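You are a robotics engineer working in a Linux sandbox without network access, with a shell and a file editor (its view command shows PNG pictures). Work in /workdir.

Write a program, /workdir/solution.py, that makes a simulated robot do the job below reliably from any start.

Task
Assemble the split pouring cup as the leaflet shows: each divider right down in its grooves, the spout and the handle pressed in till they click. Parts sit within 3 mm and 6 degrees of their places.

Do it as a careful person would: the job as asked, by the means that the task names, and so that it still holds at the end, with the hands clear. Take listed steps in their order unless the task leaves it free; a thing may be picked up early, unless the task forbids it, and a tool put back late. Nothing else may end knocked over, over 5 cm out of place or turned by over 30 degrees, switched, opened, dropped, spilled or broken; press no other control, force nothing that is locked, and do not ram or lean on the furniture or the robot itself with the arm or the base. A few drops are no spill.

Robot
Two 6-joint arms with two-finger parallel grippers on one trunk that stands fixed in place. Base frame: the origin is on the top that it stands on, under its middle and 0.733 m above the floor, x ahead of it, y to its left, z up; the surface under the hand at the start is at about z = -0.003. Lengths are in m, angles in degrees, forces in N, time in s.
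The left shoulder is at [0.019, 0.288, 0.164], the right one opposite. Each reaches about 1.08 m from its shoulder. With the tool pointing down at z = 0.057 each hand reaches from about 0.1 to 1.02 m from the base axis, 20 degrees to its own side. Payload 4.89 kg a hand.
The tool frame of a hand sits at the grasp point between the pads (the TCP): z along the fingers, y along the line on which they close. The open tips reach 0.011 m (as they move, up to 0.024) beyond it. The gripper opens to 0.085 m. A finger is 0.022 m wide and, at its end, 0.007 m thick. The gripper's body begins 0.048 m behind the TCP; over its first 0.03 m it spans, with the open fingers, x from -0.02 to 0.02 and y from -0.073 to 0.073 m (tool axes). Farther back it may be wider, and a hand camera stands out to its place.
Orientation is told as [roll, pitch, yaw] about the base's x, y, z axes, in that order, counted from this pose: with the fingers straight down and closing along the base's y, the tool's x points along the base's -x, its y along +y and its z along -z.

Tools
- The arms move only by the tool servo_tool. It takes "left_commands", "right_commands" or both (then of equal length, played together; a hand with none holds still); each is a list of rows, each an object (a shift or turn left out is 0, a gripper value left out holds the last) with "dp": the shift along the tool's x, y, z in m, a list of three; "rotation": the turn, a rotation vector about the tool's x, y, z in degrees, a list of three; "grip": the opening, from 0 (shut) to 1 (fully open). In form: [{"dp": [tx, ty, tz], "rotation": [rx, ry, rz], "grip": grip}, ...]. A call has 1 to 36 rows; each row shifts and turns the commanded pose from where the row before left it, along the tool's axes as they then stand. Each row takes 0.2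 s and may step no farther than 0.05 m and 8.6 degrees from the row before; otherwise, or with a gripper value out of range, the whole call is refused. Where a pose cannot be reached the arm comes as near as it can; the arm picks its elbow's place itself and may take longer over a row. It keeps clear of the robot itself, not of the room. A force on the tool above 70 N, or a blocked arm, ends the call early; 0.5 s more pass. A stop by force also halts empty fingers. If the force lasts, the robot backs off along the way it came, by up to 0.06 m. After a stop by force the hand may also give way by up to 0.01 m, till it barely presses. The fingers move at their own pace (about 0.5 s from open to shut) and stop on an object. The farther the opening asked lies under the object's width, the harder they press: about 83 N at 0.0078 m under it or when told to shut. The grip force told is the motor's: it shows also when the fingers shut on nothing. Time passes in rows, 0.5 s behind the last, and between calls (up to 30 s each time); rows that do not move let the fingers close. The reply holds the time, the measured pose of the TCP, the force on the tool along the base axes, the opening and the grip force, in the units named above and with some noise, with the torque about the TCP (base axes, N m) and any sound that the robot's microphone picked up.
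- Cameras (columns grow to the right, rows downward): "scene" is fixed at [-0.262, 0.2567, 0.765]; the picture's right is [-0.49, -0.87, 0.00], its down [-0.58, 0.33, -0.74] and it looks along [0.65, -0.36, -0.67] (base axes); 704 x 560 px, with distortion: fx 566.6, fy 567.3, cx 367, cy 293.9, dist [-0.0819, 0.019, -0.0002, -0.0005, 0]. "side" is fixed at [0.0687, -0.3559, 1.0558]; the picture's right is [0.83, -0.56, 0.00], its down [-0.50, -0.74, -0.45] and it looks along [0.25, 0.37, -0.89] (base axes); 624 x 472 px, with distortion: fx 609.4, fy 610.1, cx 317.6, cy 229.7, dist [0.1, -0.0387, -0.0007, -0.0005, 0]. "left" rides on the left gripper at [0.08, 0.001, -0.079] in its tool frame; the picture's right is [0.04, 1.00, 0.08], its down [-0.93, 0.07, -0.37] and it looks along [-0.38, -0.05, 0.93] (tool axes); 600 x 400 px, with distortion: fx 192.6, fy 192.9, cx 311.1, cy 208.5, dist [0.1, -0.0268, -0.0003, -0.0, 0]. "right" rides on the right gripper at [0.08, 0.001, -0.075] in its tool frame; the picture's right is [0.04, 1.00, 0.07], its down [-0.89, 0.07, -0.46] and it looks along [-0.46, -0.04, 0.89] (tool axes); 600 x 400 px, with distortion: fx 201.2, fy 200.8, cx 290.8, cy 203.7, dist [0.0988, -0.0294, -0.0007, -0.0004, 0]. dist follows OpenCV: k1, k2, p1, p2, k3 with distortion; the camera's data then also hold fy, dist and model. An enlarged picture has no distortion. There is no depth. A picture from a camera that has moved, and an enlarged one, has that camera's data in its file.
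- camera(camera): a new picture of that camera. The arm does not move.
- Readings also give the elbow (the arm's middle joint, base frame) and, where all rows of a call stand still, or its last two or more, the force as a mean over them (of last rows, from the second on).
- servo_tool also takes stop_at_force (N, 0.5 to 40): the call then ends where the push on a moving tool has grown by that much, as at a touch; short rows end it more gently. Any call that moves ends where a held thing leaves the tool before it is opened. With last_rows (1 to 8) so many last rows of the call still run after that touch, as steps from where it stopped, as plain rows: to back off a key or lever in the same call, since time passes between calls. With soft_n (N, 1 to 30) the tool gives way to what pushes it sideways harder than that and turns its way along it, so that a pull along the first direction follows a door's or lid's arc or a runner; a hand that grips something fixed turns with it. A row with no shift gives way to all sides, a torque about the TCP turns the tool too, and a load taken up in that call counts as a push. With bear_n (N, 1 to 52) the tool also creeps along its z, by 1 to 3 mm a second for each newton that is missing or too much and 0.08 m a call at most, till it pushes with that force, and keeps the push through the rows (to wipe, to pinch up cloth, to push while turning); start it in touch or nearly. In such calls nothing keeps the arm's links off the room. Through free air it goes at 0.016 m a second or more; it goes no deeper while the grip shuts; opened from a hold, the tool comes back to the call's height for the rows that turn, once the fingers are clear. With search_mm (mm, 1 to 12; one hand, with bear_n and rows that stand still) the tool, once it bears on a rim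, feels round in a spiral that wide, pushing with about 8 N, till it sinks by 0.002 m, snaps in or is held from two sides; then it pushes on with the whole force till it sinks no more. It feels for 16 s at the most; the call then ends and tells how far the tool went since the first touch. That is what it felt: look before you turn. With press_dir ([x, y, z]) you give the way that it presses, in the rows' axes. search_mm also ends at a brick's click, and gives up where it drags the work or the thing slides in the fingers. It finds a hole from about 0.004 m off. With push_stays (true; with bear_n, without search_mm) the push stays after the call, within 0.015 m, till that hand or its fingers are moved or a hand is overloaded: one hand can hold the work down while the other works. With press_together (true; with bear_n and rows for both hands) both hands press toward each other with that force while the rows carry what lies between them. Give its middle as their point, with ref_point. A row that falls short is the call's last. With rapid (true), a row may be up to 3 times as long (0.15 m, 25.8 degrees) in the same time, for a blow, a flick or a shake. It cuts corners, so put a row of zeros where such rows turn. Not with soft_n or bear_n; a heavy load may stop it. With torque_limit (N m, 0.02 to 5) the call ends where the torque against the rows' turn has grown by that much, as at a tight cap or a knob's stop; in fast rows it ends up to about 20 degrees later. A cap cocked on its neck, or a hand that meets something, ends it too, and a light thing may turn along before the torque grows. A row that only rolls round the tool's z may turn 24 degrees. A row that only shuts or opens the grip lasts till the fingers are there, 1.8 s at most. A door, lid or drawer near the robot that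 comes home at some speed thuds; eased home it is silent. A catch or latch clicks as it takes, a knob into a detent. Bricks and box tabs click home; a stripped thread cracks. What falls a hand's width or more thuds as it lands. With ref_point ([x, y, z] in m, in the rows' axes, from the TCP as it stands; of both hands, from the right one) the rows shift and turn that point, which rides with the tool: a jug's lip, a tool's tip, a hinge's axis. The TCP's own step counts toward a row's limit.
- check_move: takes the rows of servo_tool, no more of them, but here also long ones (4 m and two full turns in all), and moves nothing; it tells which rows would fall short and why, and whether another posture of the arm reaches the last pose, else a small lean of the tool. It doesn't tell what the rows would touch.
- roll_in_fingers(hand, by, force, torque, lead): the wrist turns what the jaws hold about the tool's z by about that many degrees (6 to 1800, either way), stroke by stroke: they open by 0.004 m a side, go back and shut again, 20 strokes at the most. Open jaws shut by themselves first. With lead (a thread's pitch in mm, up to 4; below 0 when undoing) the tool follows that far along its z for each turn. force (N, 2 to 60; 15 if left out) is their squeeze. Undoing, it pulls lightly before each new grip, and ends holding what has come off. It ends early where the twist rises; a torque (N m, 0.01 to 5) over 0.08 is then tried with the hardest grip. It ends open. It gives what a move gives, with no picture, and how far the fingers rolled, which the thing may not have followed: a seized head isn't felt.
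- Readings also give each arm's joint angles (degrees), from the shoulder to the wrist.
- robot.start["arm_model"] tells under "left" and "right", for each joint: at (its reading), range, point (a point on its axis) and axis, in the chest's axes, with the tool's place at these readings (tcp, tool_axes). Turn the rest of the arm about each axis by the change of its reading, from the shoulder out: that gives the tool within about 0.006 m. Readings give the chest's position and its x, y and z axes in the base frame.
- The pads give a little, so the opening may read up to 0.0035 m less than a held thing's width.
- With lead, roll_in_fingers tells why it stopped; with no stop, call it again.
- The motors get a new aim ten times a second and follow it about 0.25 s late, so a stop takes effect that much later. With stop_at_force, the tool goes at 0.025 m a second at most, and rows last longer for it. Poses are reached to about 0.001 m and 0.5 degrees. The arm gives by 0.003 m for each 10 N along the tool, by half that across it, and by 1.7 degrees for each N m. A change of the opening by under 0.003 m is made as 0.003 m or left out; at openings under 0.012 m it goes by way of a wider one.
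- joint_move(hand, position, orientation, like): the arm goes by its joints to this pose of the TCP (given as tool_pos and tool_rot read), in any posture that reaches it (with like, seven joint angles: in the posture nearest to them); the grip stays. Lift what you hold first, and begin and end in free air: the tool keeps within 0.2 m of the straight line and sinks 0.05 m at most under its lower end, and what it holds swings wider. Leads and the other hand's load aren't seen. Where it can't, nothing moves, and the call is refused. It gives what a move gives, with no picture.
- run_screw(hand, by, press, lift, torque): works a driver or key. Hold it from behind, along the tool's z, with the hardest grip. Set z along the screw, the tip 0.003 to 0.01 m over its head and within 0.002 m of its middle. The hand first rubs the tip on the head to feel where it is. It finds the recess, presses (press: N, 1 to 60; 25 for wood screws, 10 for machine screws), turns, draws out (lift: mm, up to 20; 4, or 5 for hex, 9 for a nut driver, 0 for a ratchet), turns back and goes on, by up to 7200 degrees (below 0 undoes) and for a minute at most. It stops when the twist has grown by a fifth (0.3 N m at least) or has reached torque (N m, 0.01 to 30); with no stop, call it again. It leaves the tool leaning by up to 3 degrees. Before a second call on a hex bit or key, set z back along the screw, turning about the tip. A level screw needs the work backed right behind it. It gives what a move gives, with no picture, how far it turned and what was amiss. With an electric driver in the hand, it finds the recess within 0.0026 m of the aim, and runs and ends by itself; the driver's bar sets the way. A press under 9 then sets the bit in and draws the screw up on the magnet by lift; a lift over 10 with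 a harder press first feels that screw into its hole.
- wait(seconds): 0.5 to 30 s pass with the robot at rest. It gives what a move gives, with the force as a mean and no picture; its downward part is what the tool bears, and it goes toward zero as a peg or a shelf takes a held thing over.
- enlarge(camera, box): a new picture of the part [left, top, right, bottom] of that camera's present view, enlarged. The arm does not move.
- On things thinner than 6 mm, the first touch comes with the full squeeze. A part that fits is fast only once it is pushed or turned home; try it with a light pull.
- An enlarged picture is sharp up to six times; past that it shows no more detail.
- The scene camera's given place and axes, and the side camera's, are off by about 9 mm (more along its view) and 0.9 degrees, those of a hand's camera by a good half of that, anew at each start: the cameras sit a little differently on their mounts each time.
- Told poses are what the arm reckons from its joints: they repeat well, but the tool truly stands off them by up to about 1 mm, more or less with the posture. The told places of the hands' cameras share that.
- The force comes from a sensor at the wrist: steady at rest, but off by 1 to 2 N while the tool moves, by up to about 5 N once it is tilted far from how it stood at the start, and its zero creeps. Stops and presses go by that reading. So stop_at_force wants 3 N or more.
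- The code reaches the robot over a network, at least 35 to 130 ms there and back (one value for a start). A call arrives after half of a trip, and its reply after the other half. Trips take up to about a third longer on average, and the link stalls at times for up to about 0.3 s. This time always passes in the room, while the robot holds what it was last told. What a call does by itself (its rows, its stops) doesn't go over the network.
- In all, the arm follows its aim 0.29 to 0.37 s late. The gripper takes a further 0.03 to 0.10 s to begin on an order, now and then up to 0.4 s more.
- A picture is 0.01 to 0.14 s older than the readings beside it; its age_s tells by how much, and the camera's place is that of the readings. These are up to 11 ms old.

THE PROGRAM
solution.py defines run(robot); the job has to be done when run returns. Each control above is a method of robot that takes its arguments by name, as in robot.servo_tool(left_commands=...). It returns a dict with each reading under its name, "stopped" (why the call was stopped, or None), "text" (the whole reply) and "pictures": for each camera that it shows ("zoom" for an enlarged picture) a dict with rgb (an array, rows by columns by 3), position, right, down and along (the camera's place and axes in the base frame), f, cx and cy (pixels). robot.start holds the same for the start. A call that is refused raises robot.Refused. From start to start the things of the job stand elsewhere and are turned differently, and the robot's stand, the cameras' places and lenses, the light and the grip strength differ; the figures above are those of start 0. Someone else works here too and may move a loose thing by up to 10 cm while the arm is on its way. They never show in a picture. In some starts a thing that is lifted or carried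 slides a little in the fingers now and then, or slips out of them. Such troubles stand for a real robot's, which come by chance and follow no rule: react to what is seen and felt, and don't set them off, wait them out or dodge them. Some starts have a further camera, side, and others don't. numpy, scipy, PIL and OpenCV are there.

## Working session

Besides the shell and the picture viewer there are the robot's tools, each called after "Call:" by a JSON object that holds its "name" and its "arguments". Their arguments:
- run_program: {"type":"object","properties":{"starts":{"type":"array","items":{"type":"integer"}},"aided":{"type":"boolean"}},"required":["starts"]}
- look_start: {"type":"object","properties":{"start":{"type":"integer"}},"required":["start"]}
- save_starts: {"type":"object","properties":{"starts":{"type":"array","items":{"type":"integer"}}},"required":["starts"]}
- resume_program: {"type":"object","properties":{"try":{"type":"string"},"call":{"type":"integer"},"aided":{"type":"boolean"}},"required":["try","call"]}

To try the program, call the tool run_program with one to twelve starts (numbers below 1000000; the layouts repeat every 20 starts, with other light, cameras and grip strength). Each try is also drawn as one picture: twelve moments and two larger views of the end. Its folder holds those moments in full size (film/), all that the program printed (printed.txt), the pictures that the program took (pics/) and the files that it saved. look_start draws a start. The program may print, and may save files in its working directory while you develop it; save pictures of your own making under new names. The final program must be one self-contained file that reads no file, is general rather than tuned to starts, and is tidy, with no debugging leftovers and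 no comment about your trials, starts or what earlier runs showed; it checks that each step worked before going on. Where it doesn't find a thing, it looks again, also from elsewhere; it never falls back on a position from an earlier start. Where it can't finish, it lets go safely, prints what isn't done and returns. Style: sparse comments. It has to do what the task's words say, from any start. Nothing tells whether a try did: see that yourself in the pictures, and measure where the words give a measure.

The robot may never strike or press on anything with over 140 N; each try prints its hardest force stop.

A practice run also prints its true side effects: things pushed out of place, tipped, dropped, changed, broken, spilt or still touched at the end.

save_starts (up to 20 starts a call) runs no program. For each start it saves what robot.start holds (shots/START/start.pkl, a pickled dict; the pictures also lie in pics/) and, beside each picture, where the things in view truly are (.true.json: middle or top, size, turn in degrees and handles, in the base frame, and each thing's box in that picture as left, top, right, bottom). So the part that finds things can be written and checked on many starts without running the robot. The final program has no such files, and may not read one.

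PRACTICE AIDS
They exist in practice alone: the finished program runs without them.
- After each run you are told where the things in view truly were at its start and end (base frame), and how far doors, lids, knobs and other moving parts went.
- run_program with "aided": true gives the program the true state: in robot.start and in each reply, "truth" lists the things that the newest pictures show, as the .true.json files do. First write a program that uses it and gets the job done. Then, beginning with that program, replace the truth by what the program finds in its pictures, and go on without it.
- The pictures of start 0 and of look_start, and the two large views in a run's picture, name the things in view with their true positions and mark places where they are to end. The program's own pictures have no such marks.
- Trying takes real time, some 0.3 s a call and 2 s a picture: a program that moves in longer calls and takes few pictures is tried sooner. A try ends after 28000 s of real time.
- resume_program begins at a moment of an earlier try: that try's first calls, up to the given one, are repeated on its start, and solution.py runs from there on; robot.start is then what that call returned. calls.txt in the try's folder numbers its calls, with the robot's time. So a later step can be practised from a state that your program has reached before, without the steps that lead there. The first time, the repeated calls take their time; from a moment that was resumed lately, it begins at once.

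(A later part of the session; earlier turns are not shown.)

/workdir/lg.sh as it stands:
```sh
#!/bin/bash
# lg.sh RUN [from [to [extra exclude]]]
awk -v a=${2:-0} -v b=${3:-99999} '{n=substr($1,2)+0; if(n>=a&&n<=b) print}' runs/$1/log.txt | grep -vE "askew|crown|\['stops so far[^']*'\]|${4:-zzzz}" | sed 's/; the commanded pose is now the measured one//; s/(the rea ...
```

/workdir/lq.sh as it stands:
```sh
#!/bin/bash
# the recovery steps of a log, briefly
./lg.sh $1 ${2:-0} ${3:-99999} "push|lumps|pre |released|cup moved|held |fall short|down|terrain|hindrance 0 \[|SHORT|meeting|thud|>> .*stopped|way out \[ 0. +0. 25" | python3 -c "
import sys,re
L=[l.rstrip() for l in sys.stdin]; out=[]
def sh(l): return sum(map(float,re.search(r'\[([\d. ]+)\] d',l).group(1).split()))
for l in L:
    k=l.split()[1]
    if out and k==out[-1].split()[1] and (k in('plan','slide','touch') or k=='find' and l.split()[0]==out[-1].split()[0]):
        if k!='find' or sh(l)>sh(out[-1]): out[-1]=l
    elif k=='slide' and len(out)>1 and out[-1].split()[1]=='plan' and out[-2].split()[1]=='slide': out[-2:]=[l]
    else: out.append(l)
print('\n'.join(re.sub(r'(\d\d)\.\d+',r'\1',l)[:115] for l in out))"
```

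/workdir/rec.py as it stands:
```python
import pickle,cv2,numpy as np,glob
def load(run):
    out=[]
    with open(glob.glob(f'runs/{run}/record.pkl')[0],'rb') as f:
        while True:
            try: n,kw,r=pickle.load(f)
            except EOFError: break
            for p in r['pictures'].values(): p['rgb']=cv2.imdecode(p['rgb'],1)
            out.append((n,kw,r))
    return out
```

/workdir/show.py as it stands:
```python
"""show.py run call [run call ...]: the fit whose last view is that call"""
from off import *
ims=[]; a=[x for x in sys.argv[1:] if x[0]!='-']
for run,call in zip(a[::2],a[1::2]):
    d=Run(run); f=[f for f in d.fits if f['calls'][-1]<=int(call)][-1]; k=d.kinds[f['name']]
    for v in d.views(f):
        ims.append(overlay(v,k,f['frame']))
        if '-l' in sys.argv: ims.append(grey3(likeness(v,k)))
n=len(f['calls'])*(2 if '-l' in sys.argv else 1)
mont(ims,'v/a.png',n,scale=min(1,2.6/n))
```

```bash
cd /workdir; for s in 1 9; do echo == $s; ./lq.sh 019_start$s; done
```

```text
== 1
[29] cup [377 -17 86 ] 6.292 1.038 0.926 10 [0.22 0.14 0.17]
[44] find wide right [0.99 0.83] d [ 0.3 -237 51] r [1.3 0. 0. ]
[53] gripped right 2.6 2.491 [ 0.1 -0.6 0.9] 76
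[57] TROUBLE test drop at 0.80
[70] seated wide left [0. 0.] d [ -67. 15 -110] r [-4.4 -6. 52]
[85] find wide right [0.15 0.17] d [-106 -112. 26] r [-4.4 34 9.1]
[87] find wide right [1. 0.89 1. ] d [ -88 -111 1.6] r [-45 -96 96]
[87] slide 11 [-99 7.37 50] 00000000000
[87] plan 203 left False 74 hindrance 0.0 [39 11. 37] [0. 1. 0.] (6.293395100865098, ([-0.22, 0.81, -0. ]))
[89] touch 39 right (-30, ([0., 0., 0.])) (20, array([ 0., 0., -0.]))
[95] touched True -7.403
[96] wiped None [ 3.3 0.7 10] [23 -8.13 -0.5 ]
[97] wiped None [ 3.1 -1.3 10] [ 0.78 -0.13 -0.5 ]
[115] find wide right [0. 0.] d [-190 -99 -3.9] r [ 76. -0.4 -46]
[117] find wide right [0.99 0.91 0.99] d [-177 -96. 1.6] r [ 86 -28 -29]
[117] slide 2.414 [-8.75 1.63 36] 000
[117] plan 183 left False 74 hindrance 0.0 [-39 -16. 37] [ 0. -1. 0.] (6.292741065124687, ([-0.13, 0.77, -0. ]))
[119] touch 48 right (0.0, ([0., 0., 0.])) (36, array([0., 0., 0.]))
[127] touched True -5.076
[128] wiped None [ 1.8 -2.9 11] [ 0.44 -0.3 -0.3 ]
[146] find wide right [0. 0.] d [-193 -92 -10] r [ 88 4.5 -39]
[148] find wide right [1. 0.82 1. ] d [-182 -91 1.7] r [ 88. -23 -24]
[148] slide 2.0 [-3.16 -2.39 30] 000
[148] plan 183 left False 74 hindrance 0.0 [-39 -16. 37] [ 0. -1. 0.] (6.290661853095003, ([ 0.17, 0.8 , -0. ]))
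[150] touch 48 right (0.0, ([0., 0., 0.])) (30, array([0., 0., 0.]))
[155] touched True -4.981
[156] wiped None [ 2.3 -0.5 10] [ 1.54 0.09 -0.4 ]
[174] find wide right [0. 0.] d [-193 -92 1.5] r [ 88 5.6 -38. ]
[176] find wide right [1. 0.91 1. ] d [-183 -90 1.8] r [ 88 -21 -22]
[176] slide 2.0 [-1.9 -2.81 27] 000
[176] plan 183 left False 74 hindrance 0.0 [-39 -16. 37] [ 0. -1. 0.] (6.293016207918669, ([-0.19, 0.72, 0. ]))
[178] touch 48 right (30, ([0., 0., 0.])) (57, array([ 0., 0., -0.]))
[184] touched True -5.3
[185] wiped None [ 2.3 -1.1 8.2] [ 0.64 0.8 -0.6 ]
[203] find wide right [0. 0.] d [-195 -91 -2.7] r [ 87 -37. 9.7]
[205] find wide right [1. 0.92 1. ] d [-185 -89 1.9] r [ 88 -17. -18]
[205] slide 1.0 [ 0.65 -4.27 22] 00
[205] plan 183 left False 74 hindrance 0.0 [-39 -16. 37] [ 0. -1. 0.] (6.292865606387579, ([-0.18, 0.64, -0. ]))
[207] touch 48 right (30, ([0., 0., 0.])) (52, array([ 0., 0., -0.]))
[215] touched True -5.127
[216] wiped None [-1.4 0.4 11] [ 0.23 0.4 -0.6 ]
[233] find wide right [0. 0.] d [-195 -91 -6.4] r [ 90 11. -35]
[235] find wide right [1. 0.87 1. ] d [-185 -89 1.7] r [ 88 -16 -17]
[235] slide 1.0 [ 0.16 -4.13 22] 00
[235] plan 183 left False 74 hindrance 0.0 [-39 -16. 37] [ 0. -1. 0.] (6.291895353813459, ([-0.01, 0.72, 0. ]))
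[237] touch 48 right (30, ([0., 0., 0.])) (52, array([ 0., 0., -0.]))
[245] touched True -5.147
[246] wiped None [ 1.4 -2.7 11] [ 0.84 0.4 -0.4 ]
[263] find wide right [0. 0.] d [-195 -91 1.5] r [ 86 -33 11]
[265] find wide right [1. 0.91 1. ] d [-185 -89 1.6] r [ 89 -15. -16. ]
[265] slide 1.0 [ 0.55 -4.02 19] 00
[265] plan 183 left False 74 hindrance 0.0 [-39 -16. 37] [ 0. -1. 0.] (6.291606563770614, ([ 0.04, 0.67, -0. ]))
[267] touch 48 right (30, ([0., 0., 0.])) (49, array([ 0., 0., -0.]))
[275] touched True -5.219
[276] wiped None [ 0.2 -0.4 11] [ 1.33 0.99 -0.1 ]
[278] LOST the wide can't be gripped where it lies
== 9
[29] cup [394 6.63 84] 10 1.001 0.913 10 [0.03 0.02 0.48]
[44] find wide right [0.99 0.78] d [ -0. -228 49] r [ -0.2 -2.2 180. ]
[50] gripped right 2.3 2.403 [-0.5 0. 0.7] 83
[54] TROUBLE test drop at 0.63
[67] seated wide left [0. 0.] d [ 16 36 -70] r [-0.1 0.1 -9.7]
[82] find wide right [0.56 0.2 ] d [ 0. -108 14] r [ 95 42 102. ]
[84] find wide right [0.67 0.76 0.98] d [ 2.5 -103 12. ] r [-75 -1.5 2. ]
[84] slide 130 [56 20 0. ] 11100000
[84] touch 82 right (90, ([0., 0., 0.])) (90, array([0., 0., 0.]))
[91] touched True -3.72
[92] wiped None [ 0. -2. 9.7] [ 1.16 -0.3 -13 ]
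[110] find wide right [0. 0.] d [ 39 -98 -8.1] r [ 95 83 120]
[112] find wide right [0.65 0.94 0.98] d [ 39. -93 1.7] r [ 18 -117 -117]
[112] slide 18 [ 40. 10. -60.] 1000000
[112] touch 106 right (30, ([ 0., 15., 0.])) (-30, array([ 0., 15., -0.]))
[119] touched True -2.575
[120] wiped None [ 0.7 -1.6 10] [-0.28 0.12 -0.3 ]
[137] find wide right [0. 0.] d [ 71 -91 -17] r [ 21. 60 115]
[140] find wide right [0.81 0.98 1. ] d [ 79. -91 2. ] r [ 38 103 103]
[140] slide 59 [-253 -46 -139] 000000000000000000000000000000
[140] plan 185 left False 72 hindrance 0.0 [-38 -16. 36] [ 0. -1. 0.] (10, ([ 0.08, -0.21, -0. ]))
[142] touch 73 left (59, ([ 0., 0., -0.])) (-79, array([0., 0., 0.]))
[149] touched True -6.007
[151] gripped left 29 29 [-0.7 0.9 9.5] 36
[174] find wide right [0.38 0.77] d [ 29 -91 1.9] r [109 21 123]
[176] find wide right [0.88 0.95 0.98] d [ 31 -104 11] r [100 11 0.7]
[176] slide 25 [60. 0. 0.] 1000000
[176] touch 161 right (90, ([0., 0., 0.])) (90, array([0., 0., 0.]))
[184] touched True -0.779
[185] wiped None [-2.4 2.3 8.8] [ 0.05 0.83 -12 ]
[202] find wide right [0. 0.] d [ 35 -96 -20] r [-25 -80 54]
[204] find wide right [1. 0.96 1. ] d [ 40 -102 11] r [100 15 5.1]
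[204] slide 20 [30. 51 0. ] 100000
[204] touch 114 right (30, ([ 0., 15., 0.])) (30, array([ 0., 15., 0.]))
[211] touched True -0.085
[212] wiped None [ 6.9 -3.2 11] [ -0.42 -4.23 -13 ]
[230] find wide right [0.38 0.62] d [ 6. -103. 29] r [123 35 -19]
[232] find wide right [0.69 0.99 0.99] d [ 39. -92 12] r [101 14 3. ]
[232] slide 258 [ 10 -59 0. ] 100000111
[237] find wide right [0.47 0.38] d [ -1.9 -234 -11] r [ 0. 27 177]
[239] find wide right [0.31 0.33 0.79] d [ -6.2 -226 0.3] r [ 0.1 179 0.3]
[245] find wide left [0. 0.] d [ 57 41. -21. ] r [-0.1 0.1 99]
[247] find wide left [0.4 0.17 0.17] d [ 84. -70 -33] r [-81 65 71]
[262] find wide right [0.17 0.79] d [ 32 -102 24] r [94 91 80]
[264] find wide right [0.71 0.94 0.92] d [ 39 -92 12] r [101 14 2.9]
[264] slide 281 [-10 59 0. ] 100001111
[269] find wide right [0.04 0.4 ] d [ -73 -250 98] r [ 22. -16 -17]
[271] find wide right [0.44 0.28 0.67] d [ -5. -234 1. ] r [170 -0.1 -0. ]
[277] find wide left [0.07 0. ] d [ 57 35 -16] r [ 0. 0.4 100]
[279] find wide left [0.06 0.16 0.18] d [ 79 -51 -37] r [-53 41 89]
[294] find wide right [0.17 0.79] d [ 33 -102 23] r [93 90 81]
[296] find wide right [0.68 0.98 0.92] d [ 39 -92 12] r [100 15 2.7]
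[296] slide 266 [ 10 -59 0. ] 1000000111
[301] find wide right [0.17 0.38] d [ -4.6 -229 -13] r [ -4.4 16 177]
[303] find wide right [0.5 0.28 0.66] d [ -5.3 -234 0.9] r [ 0.1 179 -14]
[309] find wide left [0. 0.] d [ 76 39 -18] r [-0. -0. 59]
[311] find wide left [0.05 0.09 0.11] d [ 77 -93 -69] r [-80 98 -10]
[327] find wide right [0. 0.55] d [ 38 -92 15] r [ 91 31 118]
[329] find wide right [0.71 0.95 0.91] d [ 39 -92 12] r [101 15 2.5]
[329] slide 250 [-10 59 0. ] 100000111
[334] find wide right [0.33 0.38] d [ -1.6 -227. -13] r [-7.8 3.6 1.9]
[336] find wide right [0.14 0.23 0.9 ] d [ 0.2 -227 -9.3] r [ 0.2 0. -0.1]
[342] find wide left [0. 0.] d [171 27 -34] r [ 0. 0.6 -57]
[344] find wide left [0.09 0.14 0.13] d [ 82 -64 -47. ] r [ -86 -111. -38]
[359] find wide right [0.16 0.83] d [ 33. -102 23] r [94 90 81]
[361] find wide right [0.67 0.97 0.92] d [ 39 -92 12] r [100 15. 2.7]
[361] slide 282 [-10 59 0. ] 100001111
[361] LOST the wide can't be gripped where it lies
```

```bash
cd /workdir && cat src/devexp.py; ls runs; ./lg.sh 019_start9 140 156; for s in 4 18; do echo == $s; ./lq.sh 019_start$s | grep -v "seated"; done
```

```text
def run(robot):
    job = Job(Recorder(robot)); b = job.bench; b.survey_cup()
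    kind, seat = leaflet_steps(b.scale)[0]
    for _ in range(4):
        try:
            hand, grip = job.pick_up(kind, seat)
            load = place(hand.holding.held, kind.corners)
            t = b.aloft(tool_pose(place(b.board, (-125, -30, 0)), b.yaw), load); hand.move(t, step=25)
            drop = place(t, load)[:, 2].min() - b.board[2, 3]
            hand.move(pose(-(drop - 3) * Z) @ t @ pose(turn=10 * X), step=20); hand.holding = None; hand.grip(40); job.lift(hand)
            break
        except Trouble as e:
            log('TROUBLE', e); job.recover(e); break
    job.clear_hands(); b.overview = []
    found = b.find(kind)
    def again(found):
        m = place(found.frame, kind.middle); views = b.close_ups(m, m[2])
        fr, sh = locate_part(views, kind, [found.frame] + [found.frame @ kind.nudge(np.array([0, 0, 0, 0, a, 0])) for a in (-30, 30)])
        dev_fit('again', views, kind, fr, sh, found.frame)
        if sh.mean() < 0.6: b.overview = []; return b.find(kind)
        return Find(fr, -np.inf, views)
    hand = found.views[0].hand
    w = b.scale * 29.6
    for pre, sq in ((0.5, 2.5), (2, 2.5), (0.5, 4), (2, 4), (4, 4), (2, 30)):
        try:
            fr = found.frame; p = place(fr, (0, 0, b.scale * CUP_DEPTH + 13)); p[2] = b.board[2, 3]
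            t = min((tool_pose(p, heading(fr[:3, 2]) + a) for a in (0, 180)), key=lambda t: b.effort(hand, t))
            b.rest(job.rig.other(hand))
            hand.move(pose(140 * Z) @ t, pose(60 * Z) @ t, opening=w + 8); hand.settle(pose(30 * Z) @ t)
            hand.move(pose(17 * Z) @ t, step=1.2, touch=4); g = height(hand.pose) - height(t)
            hand.move(pose((g - pre) * Z) @ t); f0 = hand.force
            hand.grip(w - sq); log('PINCH', pre, sq, w, g, f0, hand.opening, hand.reading('grasp_force'), hand.force)
            for up in (2, 8, 30):
                hand.move(pose((g + up) * Z) @ t, step=3); log('  up', up, hand.opening, hand.reading('grasp_force'), hand.force)
            for i in range(2):
                hand.move(pose((g + 60) * Z) @ t, pose((g + 30) * Z) @ t, step=25); job.rig.readings = job.rig.robot.wait(seconds=10); log('  shake', hand.opening, hand.reading('grasp_force'))
            v = hand.look(place(pose(30 * Z) @ fr, kind.corners), 30); f2, sh = locate_part([v], kind, [pose(30 * Z) @ fr]); dev_fit('inhand', [v], kind, f2, sh, pose(30 * Z) @ fr)
            hand.move(pose((g + 1) * Z) @ t, step=3)
        except Trouble as e: log('TROUBLE', e)
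        hand.grip(w + 8); hand.move(pose(140 * Z) @ t); found = again(found)
002_start0
003_start0
004_start9
005_start9
006_start9
007_start18
007_start5
008_start0
008_start1
008_start12
008_start16
008_start3
008_start30
008_start35
008_start57
009_start35
009_start9
010_start0
010_start3
010_start35
010_start57
011_start9
012_start0
012_start3
012_start35
012_start57
013_start15
013_start18
013_start2
013_start3
013_start35
013_start5
014_start2
014_start9
015_start15
015_start9
016_start15
016_start9
017_start15
017_start9
018_start1
018_start3
018_start4
018_start9
019_start1
019_start18
019_start4
019_start9
[140] find wide right [0.81 0.98 1. ] d [ 79. -91.2 2. ] r [ 38.7 103.7 103.7]
[140] terrain False 0.227 False
[140] slide 250.895 [-253.55 -46.39 -139.25] 0000000000011100000000000000000
[140] slide 251.577 [-259.08 -16.86 -139.25] 00000000000111000000000000000000
[140] slide 252.041 [-248.02 -75.91 -139.25] 0000000000011100000000000000000
[140] slide 252.627 [-264.6 12.66 -139.25] 00000000000111000000000000000000
[140] slide 254.869 [-270.13 42.18 -139.25] 000000000001110000000000000000000
[140] slide 253.205 [-242.49 -105.43 -139.25] 0000000000011100000000000000000
[140] slide 257.112 [-275.66 71.7 -139.25] 0000000000011100000000000000000000
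[140] slide 258.758 [-253.55 -46.39 40.75] 00000000000111000000000000000000000
[140] slide 258.921 [-259.08 -16.86 40.75] 000000000001110000000000000000000000
[140] slide 259.565 [-281.19 101.23 -139.25] 000000000001110000000000000000000000
[140] slide 259.711 [-248.02 -75.91 40.75] 00000000000111000000000000000000000
[140] slide 259.875 [-264.6 12.66 40.75] 000000000001110000000000000000000000
[140] slide 59.611 [-253.55 -46.39 -139.25] 000000000000000000000000000000
[140] plan 185.482 left False 72.287 hindrance 0.0 [-38.05 -16. 36.14] [ 0. -1. 0.] (10.604889951618674, ([ 0.08, -0.21, -0. ]))
[142] touch 73.759 left (59.855509144038365, ([ 0., 0., -0.])) (-79.39495537043291, array([0., 0., 0.]))
[149] touched True -6.007
[151] gripped left 29.7 29.636 [-0.7 0.9 9.5] 36.3
[152] >> 256.6 ['stopped in row 23 (left hand): the held thing left the tool']
[152] TROUBLE stopped in row 23 (left hand): the held thing left the tool
[153] released 29.7 0.0 [ 0. -0.8 0.5]
[155] released 85.1 0.0 [ 0.2 -0.2 0. ]
== 4
[29] cup [384 -85 84] -8.483 0.979 0.915 10 [-0.2 0.65 0.08]
[44] find wide right [0.94 0.85] d [ -0.1 -224 48] r [ -0.4 2.2 -180. ]
[51] gripped right 2.3 2.35 [0.4 0.6 0.6] 41
[55] TROUBLE test drop at 0.88
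[83] find wide right [0.62 0.66] d [-9.3 -8.2 76] r [86 31 29]
[85] find wide right [0.92 0.97 0.97] d [-20 5.3 76] r [ 36 -104 -104]
[85] plan 529 left False 28 hindrance 88 [ 0. -3.76 81] [ 0. -0.94 -0.34] (-59, ([ -0.54, -20, 0. ]))
[93] gripped left 28 28 [-1.5 2.7 4.5] 17
[102] meet wide right [0.78 1. 0.93] d [ 0.4 0.1 -1.2] r [ 0.5 -1. -0.8]
[107] gripped right 2.3 2.35 [0.7 0.3 0.4] 40
[116] >> 175 ['left hand out of reach, approached as far as the arm can: row 4 (row 4: the arm would meet the other
[116] TROUBLE an arm fell short of its aim
[146] find wide right [0.19 0.21] d [-150. -2. 48] r [-2.8 0.9 0.5]
[148] find wide right [0.94 0.87 0.94] d [-169 0.1 46] r [ 126 -0. -127]
[148] plan 187 right False 2.35 hindrance 0.0 [-28 0. 48] [1. 0. 0.] (-8.462529159049751, ([-0.06, 0.28, -0. ]))
[155] gripped right 2.3 2.35 [ 0.8 -0.5 2.2] 41
[164] meet wide left [0.96 0.8 0.82] d [-1.1 0.2 -0.8] r [0.3 0.1 0.1]
[168] gripped left 2.3 2.35 [-2.8 2.3 2.3] 40
[214] find medium left [1. 1.] d [ 0.3 157 48] r [ -0.2 -1.6 180. ]
[222] gripped right 2.3 2.35 [ 0.7 -0.8 1. ] 40
[265] find medium right [1. 0.99] d [ -0. -289 48] r [1.7 0. 0.1]
[271] gripped right 2.3 2.35 [ 0.5 -0.2 0.8] 41
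[316] find narrow right [0.94 0.99] d [ 0.2 -159 47] r [ -0.2 2.5 -179]
[324] gripped right 2.3 2.35 [ 0.7 -0.1 1.1] 41
[328] TROUBLE test drop at 0.90
[356] find narrow right [0.16 0.7 ] d [-108 -128 5.5] r [ 5.6 61 89]
[358] find narrow right [0.99 1. 1. ] d [-103 -117 1.1] r [44 98 98]
[358] slide 8.657 [-70 10 48] 00000000
[366] plan 308 left False 70 hindrance 0.0 [ 32 -10 35] [ 0.34 -0.94 0. ] (-8.485468540192898, ([-0.02, 20, -0. ]))
[367] touch 64 left (-60, ([0., 0., 0.])) (-11, array([0., 0., 0.]))
[375] touched True -4.266
[376] wiped None [ 0.5 0.7 10] [ 0.62 -0.59 -0.3 ]
[393] find narrow right [0.33 0.2 ] d [-171 -137 -3.5] r [ 33. -31 35]
[395] find narrow right [0.99 0.98 1. ] d [-174 -118 1.6] r [ 0.9 127. 127]
[403] plan 309 left False 70 hindrance 0.0 [ 32 -10 35] [ 0.34 -0.94 0. ] (-8.89063732485971, ([ 0.18, 20, -0. ]))
[412] gripped left 70 70 [-0.1 2.2 1.1] 18
[421] meet narrow right [0.97 0.97 0.99] d [ 0.2 -0.2 0.3] r [ 0.6 0.4 -2.6]
[427] gripped right 2.3 2.35 [0.4 1.1 0.9] 40
[436] >> 648 ['left hand out of reach, approached as far as the arm can: row 5 (row 5: the arm would meet the other
[436] TROUBLE an arm fell short of its aim
[466] find narrow left [1. 0.97] d [ 0.6 222 47] r [ 0.3 2.5 -180. ]
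[474] gripped left 2.3 2.35 [-1.5 2.2 1.9] 40
[516] find narrow right [0. 0.86] d [-98 12 5.4] r [127 0.6 126]
[518] find narrow right [0.98 0.99 0.98] d [-103 -0.9 33. ] r [ 0.3 90 -0.1]
[518] plan 168 right False 2.35 hindrance 0.0 [-15 0. 9.79] [1. 0. 0.] (-8.742085260755516, ([0.11, 0.2 , 0. ]))
[527] gripped right 2.3 2.35 [0.5 0.4 0.6] 40
[527] way out [-0.01 -0.07 40. ]
[536] meet narrow left [1. 1. 0.81] d [-0.9 -0.4 0.8] r [-0. 0.1 -0.3]
[541] gripped left 2.3 2.35 [-1.1 4.6 2.6] 40
[547] TROUBLE test drop at 0.25
[575] find narrow right [0.03 0.42] d [ 2.3 -130 17] r [77 34 65]
[577] find narrow right [0.97 0.93 0.96] d [ -6.8 -113 14] r [ 43 -98 -70]
[577] slide 38 [60. 0. 0.] 0000000
[577] touch 48 right (90, ([0., 0., 0.])) (90, array([0., 0., 0.]))
[582] touched True -0.967
[583] wiped None [-1.1 -0.5 10] [ 0.75 0.83 -17 ]
[600] find narrow right [0. 0.] d [ 34 -107 -20] r [ 46 35 111. ]
[602] find narrow right [0.8 0.89 0.96] d [ 35 -103 1.3] r [ 56 -85 -86]
[602] slide 118 [-209 16 -66] 00000000000000000000000
[610] plan 308 left False 70 hindrance 0.0 [ 32 -10 35] [ 0.34 -0.94 0. ] (-8.429283100258573, ([ 0.31, 19, 0. ]))
[611] touch 140 left (-120, ([ 0., 15., -0.])) (-186, array([-0., 15., 0.]))
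[618] touched True -1.7
[619] wiped None [ 2.6 -1.5 10] [145 -8.21 -2.5 ]
[620] wiped None [ 7.8 2.5 16] [75 3.99 -2.2 ]
[621] wiped None [ 6.6 2.6 15] [ 4.16 1.39 -2.2 ]
[640] find narrow right [0. 0.] d [-289 -118 -58] r [-6.3 9.9 67]
[642] find narrow right [0. 0. 0.] d [-289 -118 -58] r [-6.3 9.9 67]
[647] find narrow right [0.07 0.28] d [ 14 -100 23] r [14 29. -7.7]
[649] find narrow right [0.82 0.79 0.94] d [ 25 -106 1.3] r [ 56 -86 -86]
[649] slide 11 [ 50. -10. -15.] 000000
[649] touch 47 right (90, ([0., 0., 0.])) (75, array([ 0., 0., -0.]))
[656] touched True -4.992
[657] wiped None [-1.5 -0.9 13. ] [-0.34 0.27 -0.2 ]
[675] find narrow right [0.38 0. ] d [ 75 -103 -1.2] r [ 11. 50 133]
[677] find narrow right [0.96 0.99 0.99] d [ 74 -108. 1.8] r [ 47 -95 -96]
[677] slide 92 [-243 56 -52] 0000000000000000000000000
[677] plan 239 left False 70 hindrance 0.0 [ 28 -11. 35] [ 0. -1. 0.] (-8.481904510814587, ([ 0.28, -0.28, -0. ]))
[679] touch 92 left (-120, ([ 0., 0., -0.])) (-172, array([0., 0., 0.]))
[687] touched True -4.936
[688] wiped None [ 1.1 2.1 13] [170 -44 -0.2 ]
[689] wiped None [ 0.9 1. 12. ] [ 98 -16 -0.2 ]
[690] wiped None [ 0.1 -1.4 11] [ 17 -12 -0.3 ]
[691] wiped None [-0.2 -1.1 11] [-0.32 -2.25 -0.4 ]
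[708] find narrow right [0. 0.] d [-182 -87 -7.5] r [-19 76. 131]
[710] find narrow right [0.99 0.97 1. ] d [-174 -91 1.3] r [-89 0.7 -0.2]
[710] plan 239 left False 70 hindrance 0.0 [-28 11. 35] [0. 1. 0.] (-9.068029385017724, ([0.16, 0.35, 0. ]))
[720] gripped left 70 70 [-1.6 1.9 1.8] 18
[729] meet narrow right [0.52 1. 0.99] d [0.6 0.1 0.3] r [-0.7 -0.1 -2.6]
[735] gripped right 2.3 2.35 [0.3 0.5 1.1] 41
== 18
[29] cup [330 37 84] -14 1.007 0.935 10 [ 0.35 0.21 -0.24]
[44] find wide right [0.98 0.98] d [ 0.1 -231. 49] r [1.3 0. 0. ]
[51] gripped left 2.3 2.417 [-0.2 0.3 -0.1] 37
[55] TROUBLE test drop at 0.14
[83] find wide right [0.91 0.99] d [ 3.1 -190 35] r [-38 0. -0.1]
[85] find wide right [0.87 0.71 0.9 ] d [ 3.2 -190 35] r [ 0.1 59 169]
[85] plan 435 left True 2.417 hindrance 93 [-38 0. 59] [ 0.42 0. -0.91] (-22, ([-39, 21, -0. ]))
[93] gripped left 2.3 2.417 [-0.5 -0.8 -0.8] 37
[137] find medium left [0.94 0.99] d [ -0.2 -297 49] r [1. 0. 0.]
[144] gripped left 2.3 2.417 [-0.3 0.5 -0.2] 37
[190] find medium left [0.97 0.99] d [ 0.1 161 49] r [1.2 0. 0. ]
[196] gripped left 2.3 2.417 [ 0.5 0.5 -0.2] 36
[200] TROUBLE test drop at 0.98
[228] find medium left [0.92 0.31] d [ 4.7 4.7 93] r [-24 -21 97]
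[230] find medium left [0.98 0.89 0.9 ] d [ 6.1 -1.3 93] r [ 49 15 -63]
[230] plan 176 left True 2.417 hindrance 0.0 [-31 0. 61] [ 0.77 0. -0.64] (-94, ([28 , -7.55, -0. ]))
[239] gripped left 2.3 2.417 [-0.1 0.1 0. ] 37
[280] find narrow left [0.98 1. ] d [ -0.2 -161 49] r [ -0.1 -4.6 -179]
[290] gripped right 2.3 2.417 [-0.2 -1.1 0.5] 37
[294] TROUBLE test drop at 0.70
[322] find narrow left [0.18 0. ] d [-112 -115 23] r [-29 -9.5 -9.8]
[324] find narrow left [0.96 0.89 1. ] d [-116 -99. 1.7] r [89 -8.3 -7.9]
[324] slide 7.146 [-59 23 10] 0000000
[325] plan 199 left False 72 hindrance 0.0 [-29 -6. 36] [ 0. -1. 0.] (-14, ([-0.29, -0.29, -0. ]))
[326] touch 57 right (30, ([0., 0., 0.])) (40, array([ 0., 0., -0.]))
[332] touched True -5.335
[333] wiped stopped in row 33 (right hand): the force on the tool changed by as much as was asked; the commanded po
[350] find narrow left [0. 0.] d [-187 -93 -6.5] r [ 77 20 -25]
[352] find narrow left [0.91 1. 1. ] d [-178 -91 1.5] r [90. 0.3 -0.5]
[352] plan 180 left False 72 hindrance 0.0 [-29 -11. 36] [ 0. -1. 0.] (-14, ([-0.04, 0.55, 0. ]))
[355] TROUBLE the narrow has moved
[377] find narrow left [0.4 0.4] d [-185 -92 -5.1] r [32 29 87]
[379] find narrow left [0.97 0.99 1. ] d [-179 -91 1.7] r [89 0.3 -0.5]
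[385] plan 262 left False 72 hindrance 0.0 [-32 -10 36] [-0.34 -0.94 0. ] (-14, ([-0.21, 20, 0. ]))
[394] gripped left 72 72 [-0.1 -0.4 -0.8] 16
[403] meet narrow right [0.94 1. 0.95] d [ 0.2 -10 -0.2] r [ 0.2 -0.2 -9.6]
[408] gripped right 2.3 2.417 [-0.2 0.2 1.6] 37
[454] find narrow left [0.99 1. ] d [ 0.1 228 49] r [ 1.6 0.1 -0. ]
[462] gripped left 2.3 2.417 [ 0.3 0.3 -0.5] 37
```

```bash
cd /workdir && python3 show.py -l 019_start9 84 019_start9 176 019_start9 204 019_start9 232; ./lg.sh 019_start4 100 118 ; grep "^\[116\]" runs/019_start4/log.txt
```

```text
[102] meet wide right [0.78 1. 0.93] d [ 0.4 0.1 -1.2] r [ 0.5 -1. -0.8]
[107] gripped right 2.3 2.35 [0.7 0.3 0.4] 40.6
[108] released 40.6 0.1 [-1. 2.2 1.8]
[113] >> None ['left hand would fall short: row 4, 5, 6, 7, 8 (row 4: the arm would meet the other arm; short by 0.025 m and 4.0 degrees; no clear pos
[114] >> None ['left hand would fall short: row 4, 5, 6, 7, 8 (row 4: the arm would meet the other arm; short by 0.004 m and 1.0 degrees; no clear pos
[115] >> None ['left hand would fall short: row 4, 5, 6, 7 (row 4: the arm would meet the other arm; short by 0.014 m and 2.0 degrees; no clear postur
[116] >> 175.5 ['left hand out of reach, approached as far as the arm can: row 4 (row 4: the arm would meet the other arm; short by 0.014 m and 2.0 de
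[116] TROUBLE an arm fell short of its aim
[117] released 85.0 0.0 [0.3 1.8 1.3]
[116]    >> 175.5 ['left hand out of reach, approached as far as the arm can: row 4 (row 4: the arm would meet the other arm; short by 0.014 m and 2.0 degrees)']
[116] TROUBLE an arm fell short of its aim
```

View /workdir/v/a.png

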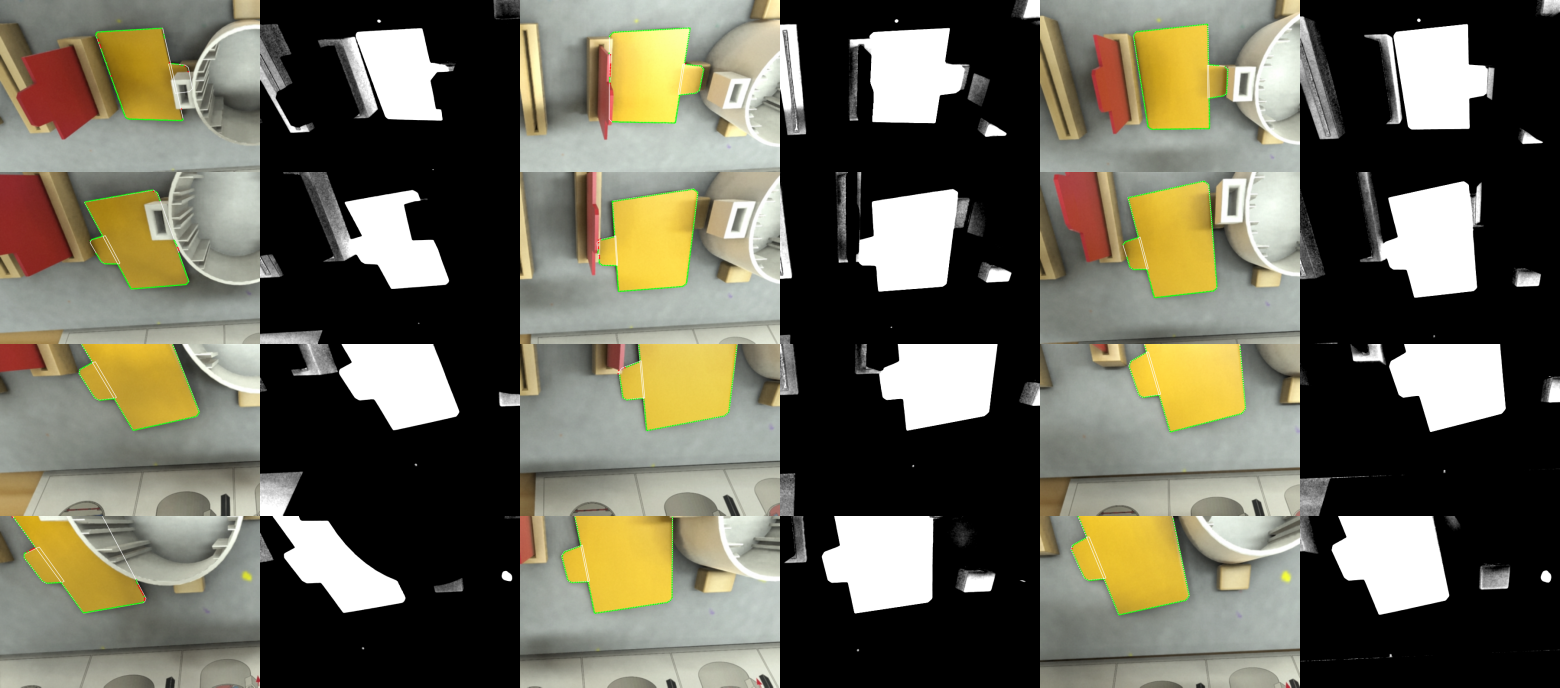

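```bash
cd /workdir && cat last.py; python3 last.py 019_start4 107 111 112 116 432 436; python3 last.py 019_start4 180 184;  ls runs/019_start4/film runs/019_start4/pics | head -30
```

```text
import sys; from rec import load
R=load(sys.argv[1])
for a in (sys.argv[2:] or ['-1']):
    i=int(a)
    n,k,r=R[i]; print(i,n,{a:len(b) if isinstance(b,list) else b for a,b in k.items()})
    hands=[h for h in ('left','right') if h+'_commands' in k] or ['left','right']
    skip=[h for h in ('left','right') if h not in hands]
    print('   ',' | '.join(l for l in r['text'].split('\n') if not any(w in l for w in('chest','allow','grasp_f')) and not any(l.startswith(s) for s in skip))[:900])
107 servo_tool {'right_commands': 3}
    time_s: 160.9 | right_tool_pos: [0.4371, -0.1332, 0.2415] | right_tool_rot: [38.2, 9.0, -21.8] | right_force: [0.7, 0.3, 0.4] | right_mean force: [0.59, 0.43, 0.35] | right_wrist_torque: [-0.21, 0.08, 0.07] | right_gripper_width: 0.0023 | right_joint angles: [0.4, -14.4, 0.0, 128.7, 123.0, 51.8, 28.3] | right_elbow: [-0.0461, -0.414, 0.5759]
111 servo_tool {'left_commands': 14}
    time_s: 169.6 | left_tool_pos: [0.3651, 0.2225, 0.5843] | left_tool_rot: [-0.1, -0.1, -68.4] | left_force: [-0.9, 0.5, 0.9] | left_wrist_torque: [-0.08, -0.14, -0.01] | left_gripper_width: 0.0406 | left_joint angles: [11.2, -9.5, 0.0, 61.2, 51.7, 89.9, -57.3] | left_elbow: [-0.0099, 0.4269, 0.5829]
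112 servo_tool {'right_commands': 17}
    time_s: 173.7 | right_tool_pos: [0.393, -0.0322, 0.2012] | right_tool_rot: [-0.2, 50.0, 81.5] | right_force: [0.1, -0.6, 1.2] | right_wrist_torque: [0.22, -0.01, -0.02] | right_gripper_width: 0.0023 | right_joint angles: [46.4, 30.0, 0.0, 75.6, 61.4, 116.3, -24.3] | right_elbow: [0.2021, -0.2609, 0.5321]
116 servo_tool {'left_commands': 8}
    time_s: 175.5 | left_tool_pos: [0.4396, 0.1724, 0.445] | left_tool_rot: [-0.3, -7.9, -95.9] | left_force: [0.1, 1.5, 1.6] | left_wrist_torque: [-0.2, 0.01, 0.03] | left_gripper_width: 0.085 | left_joint angles: [11.5, -8.1, 0.0, 83.5, 75.9, 82.1, -84.4] | left_elbow: [0.0002, 0.425, 0.5851] | left hand out of reach, approached as far as the arm can: row 4 (row 4: the arm would meet the other arm; short by 0.014 m and 2.0 degrees)
432 servo_tool {'right_commands': 15}
    time_s: 647.0 | right_tool_pos: [0.3596, -0.0405, 0.202] | right_tool_rot: [0.1, -50.2, -98.6] | right_force: [-0.1, -0.2, 0.5] | right_wrist_torque: [0.08, -0.02, 0.0] | right_gripper_width: 0.0023 | right_joint angles: [48.0, 26.9, 0.0, 80.2, 62.1, 115.1, 157.1] | right_elbow: [0.1832, -0.2721, 0.5429]
436 servo_tool {'left_commands': 8}
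    time_s: 648.9 | left_tool_pos: [0.4286, 0.1693, 0.4337] | left_tool_rot: [-0.2, -8.4, -98.2] | left_force: [-0.1, 2.4, 1.6] | left_wrist_torque: [-0.32, -0.03, 0.01] | left_gripper_width: 0.085 | left_joint angles: [11.9, -9.6, 0.0, 86.4, 77.2, 81.6, -86.3] | left_elbow: [-0.011, 0.4282, 0.5831] | left hand out of reach, approached as far as the arm can: row 5 (row 5: the arm would meet the other arm; short by 0.043 m and 8.0 degrees)
180 servo_tool {'right_commands': 3}
    time_s: 285.7 | right_tool_pos: [0.584, -0.194, 0.3181] | right_tool_rot: [0.0, -15.2, 149.6] | right_force: [0.3, 0.0, 1.3] | right_wrist_torque: [-0.05, -0.01, -0.02] | right_gripper_width: 0.085 | right_joint angles: [5.8, 14.4, 0.0, 76.0, 78.1, 81.1, -144.7] | right_elbow: [0.1639, -0.4019, 0.576]
184 servo_tool {'left_commands': 2}
    time_s: 290.8 | left_tool_pos: [0.3849, -0.0866, 0.1892] | left_tool_rot: [-0.2, -0.3, -97.1] | left_force: [-1.1, 1.7, 1.0] | left_wrist_torque: [-0.26, -0.15, 0.0] | left_gripper_width: 0.0023 | left_joint angles: [44.3, 16.4, 0.0, 94.6, 111.0, 89.6, -52.8] | left_elbow: [0.1411, 0.331, 0.572]
runs/019_start4/film:
00_0s.png
01_35s.png
02_75s.png
03_138s.png
04_197s.png
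05_282s.png
06_399s.png
07_556s.png
08_726s.png
09_917s.png
10_1075s.png
11_1233s.png

runs/019_start4/pics:
000_left.json
000_left.png
000_right.json
000_right.png
000_scene.json
000_scene.png
000_side.json
000_side.png
002_left.json
002_left.png
003_right.json
003_right.png
007_zoom.json
007_zoom.png
008_zoom.json
```

```bash
cd /workdir && python3 -c "
from rec import load
R=load('019_start4'); print(R[0][2]['arm_model']['right']['range'])
import numpy as np
print(max(r['right_joint angles'][3] for n,k,r in R if 'right_joint angles' in r),max(r['left_joint angles'][3] for n,k,r in R if 'left_joint angles' in r))"; grep -h "fall short" runs/01[5-9]*/log.txt | sed 's/.*(row [0-9]*: //; s/; short.*//' | sort | uniq -c
```

```text
[[-170.0, 170.0], [-95.0, 112.0], [0.0, 0.0], [2.0, 164.0], [-66.0, 273.0], [-170.0, 170.0], [-175.0, 175.0]]
145.9 129.6
     28 the arm would meet the other arm
     22 the arm would meet the robot's body
```

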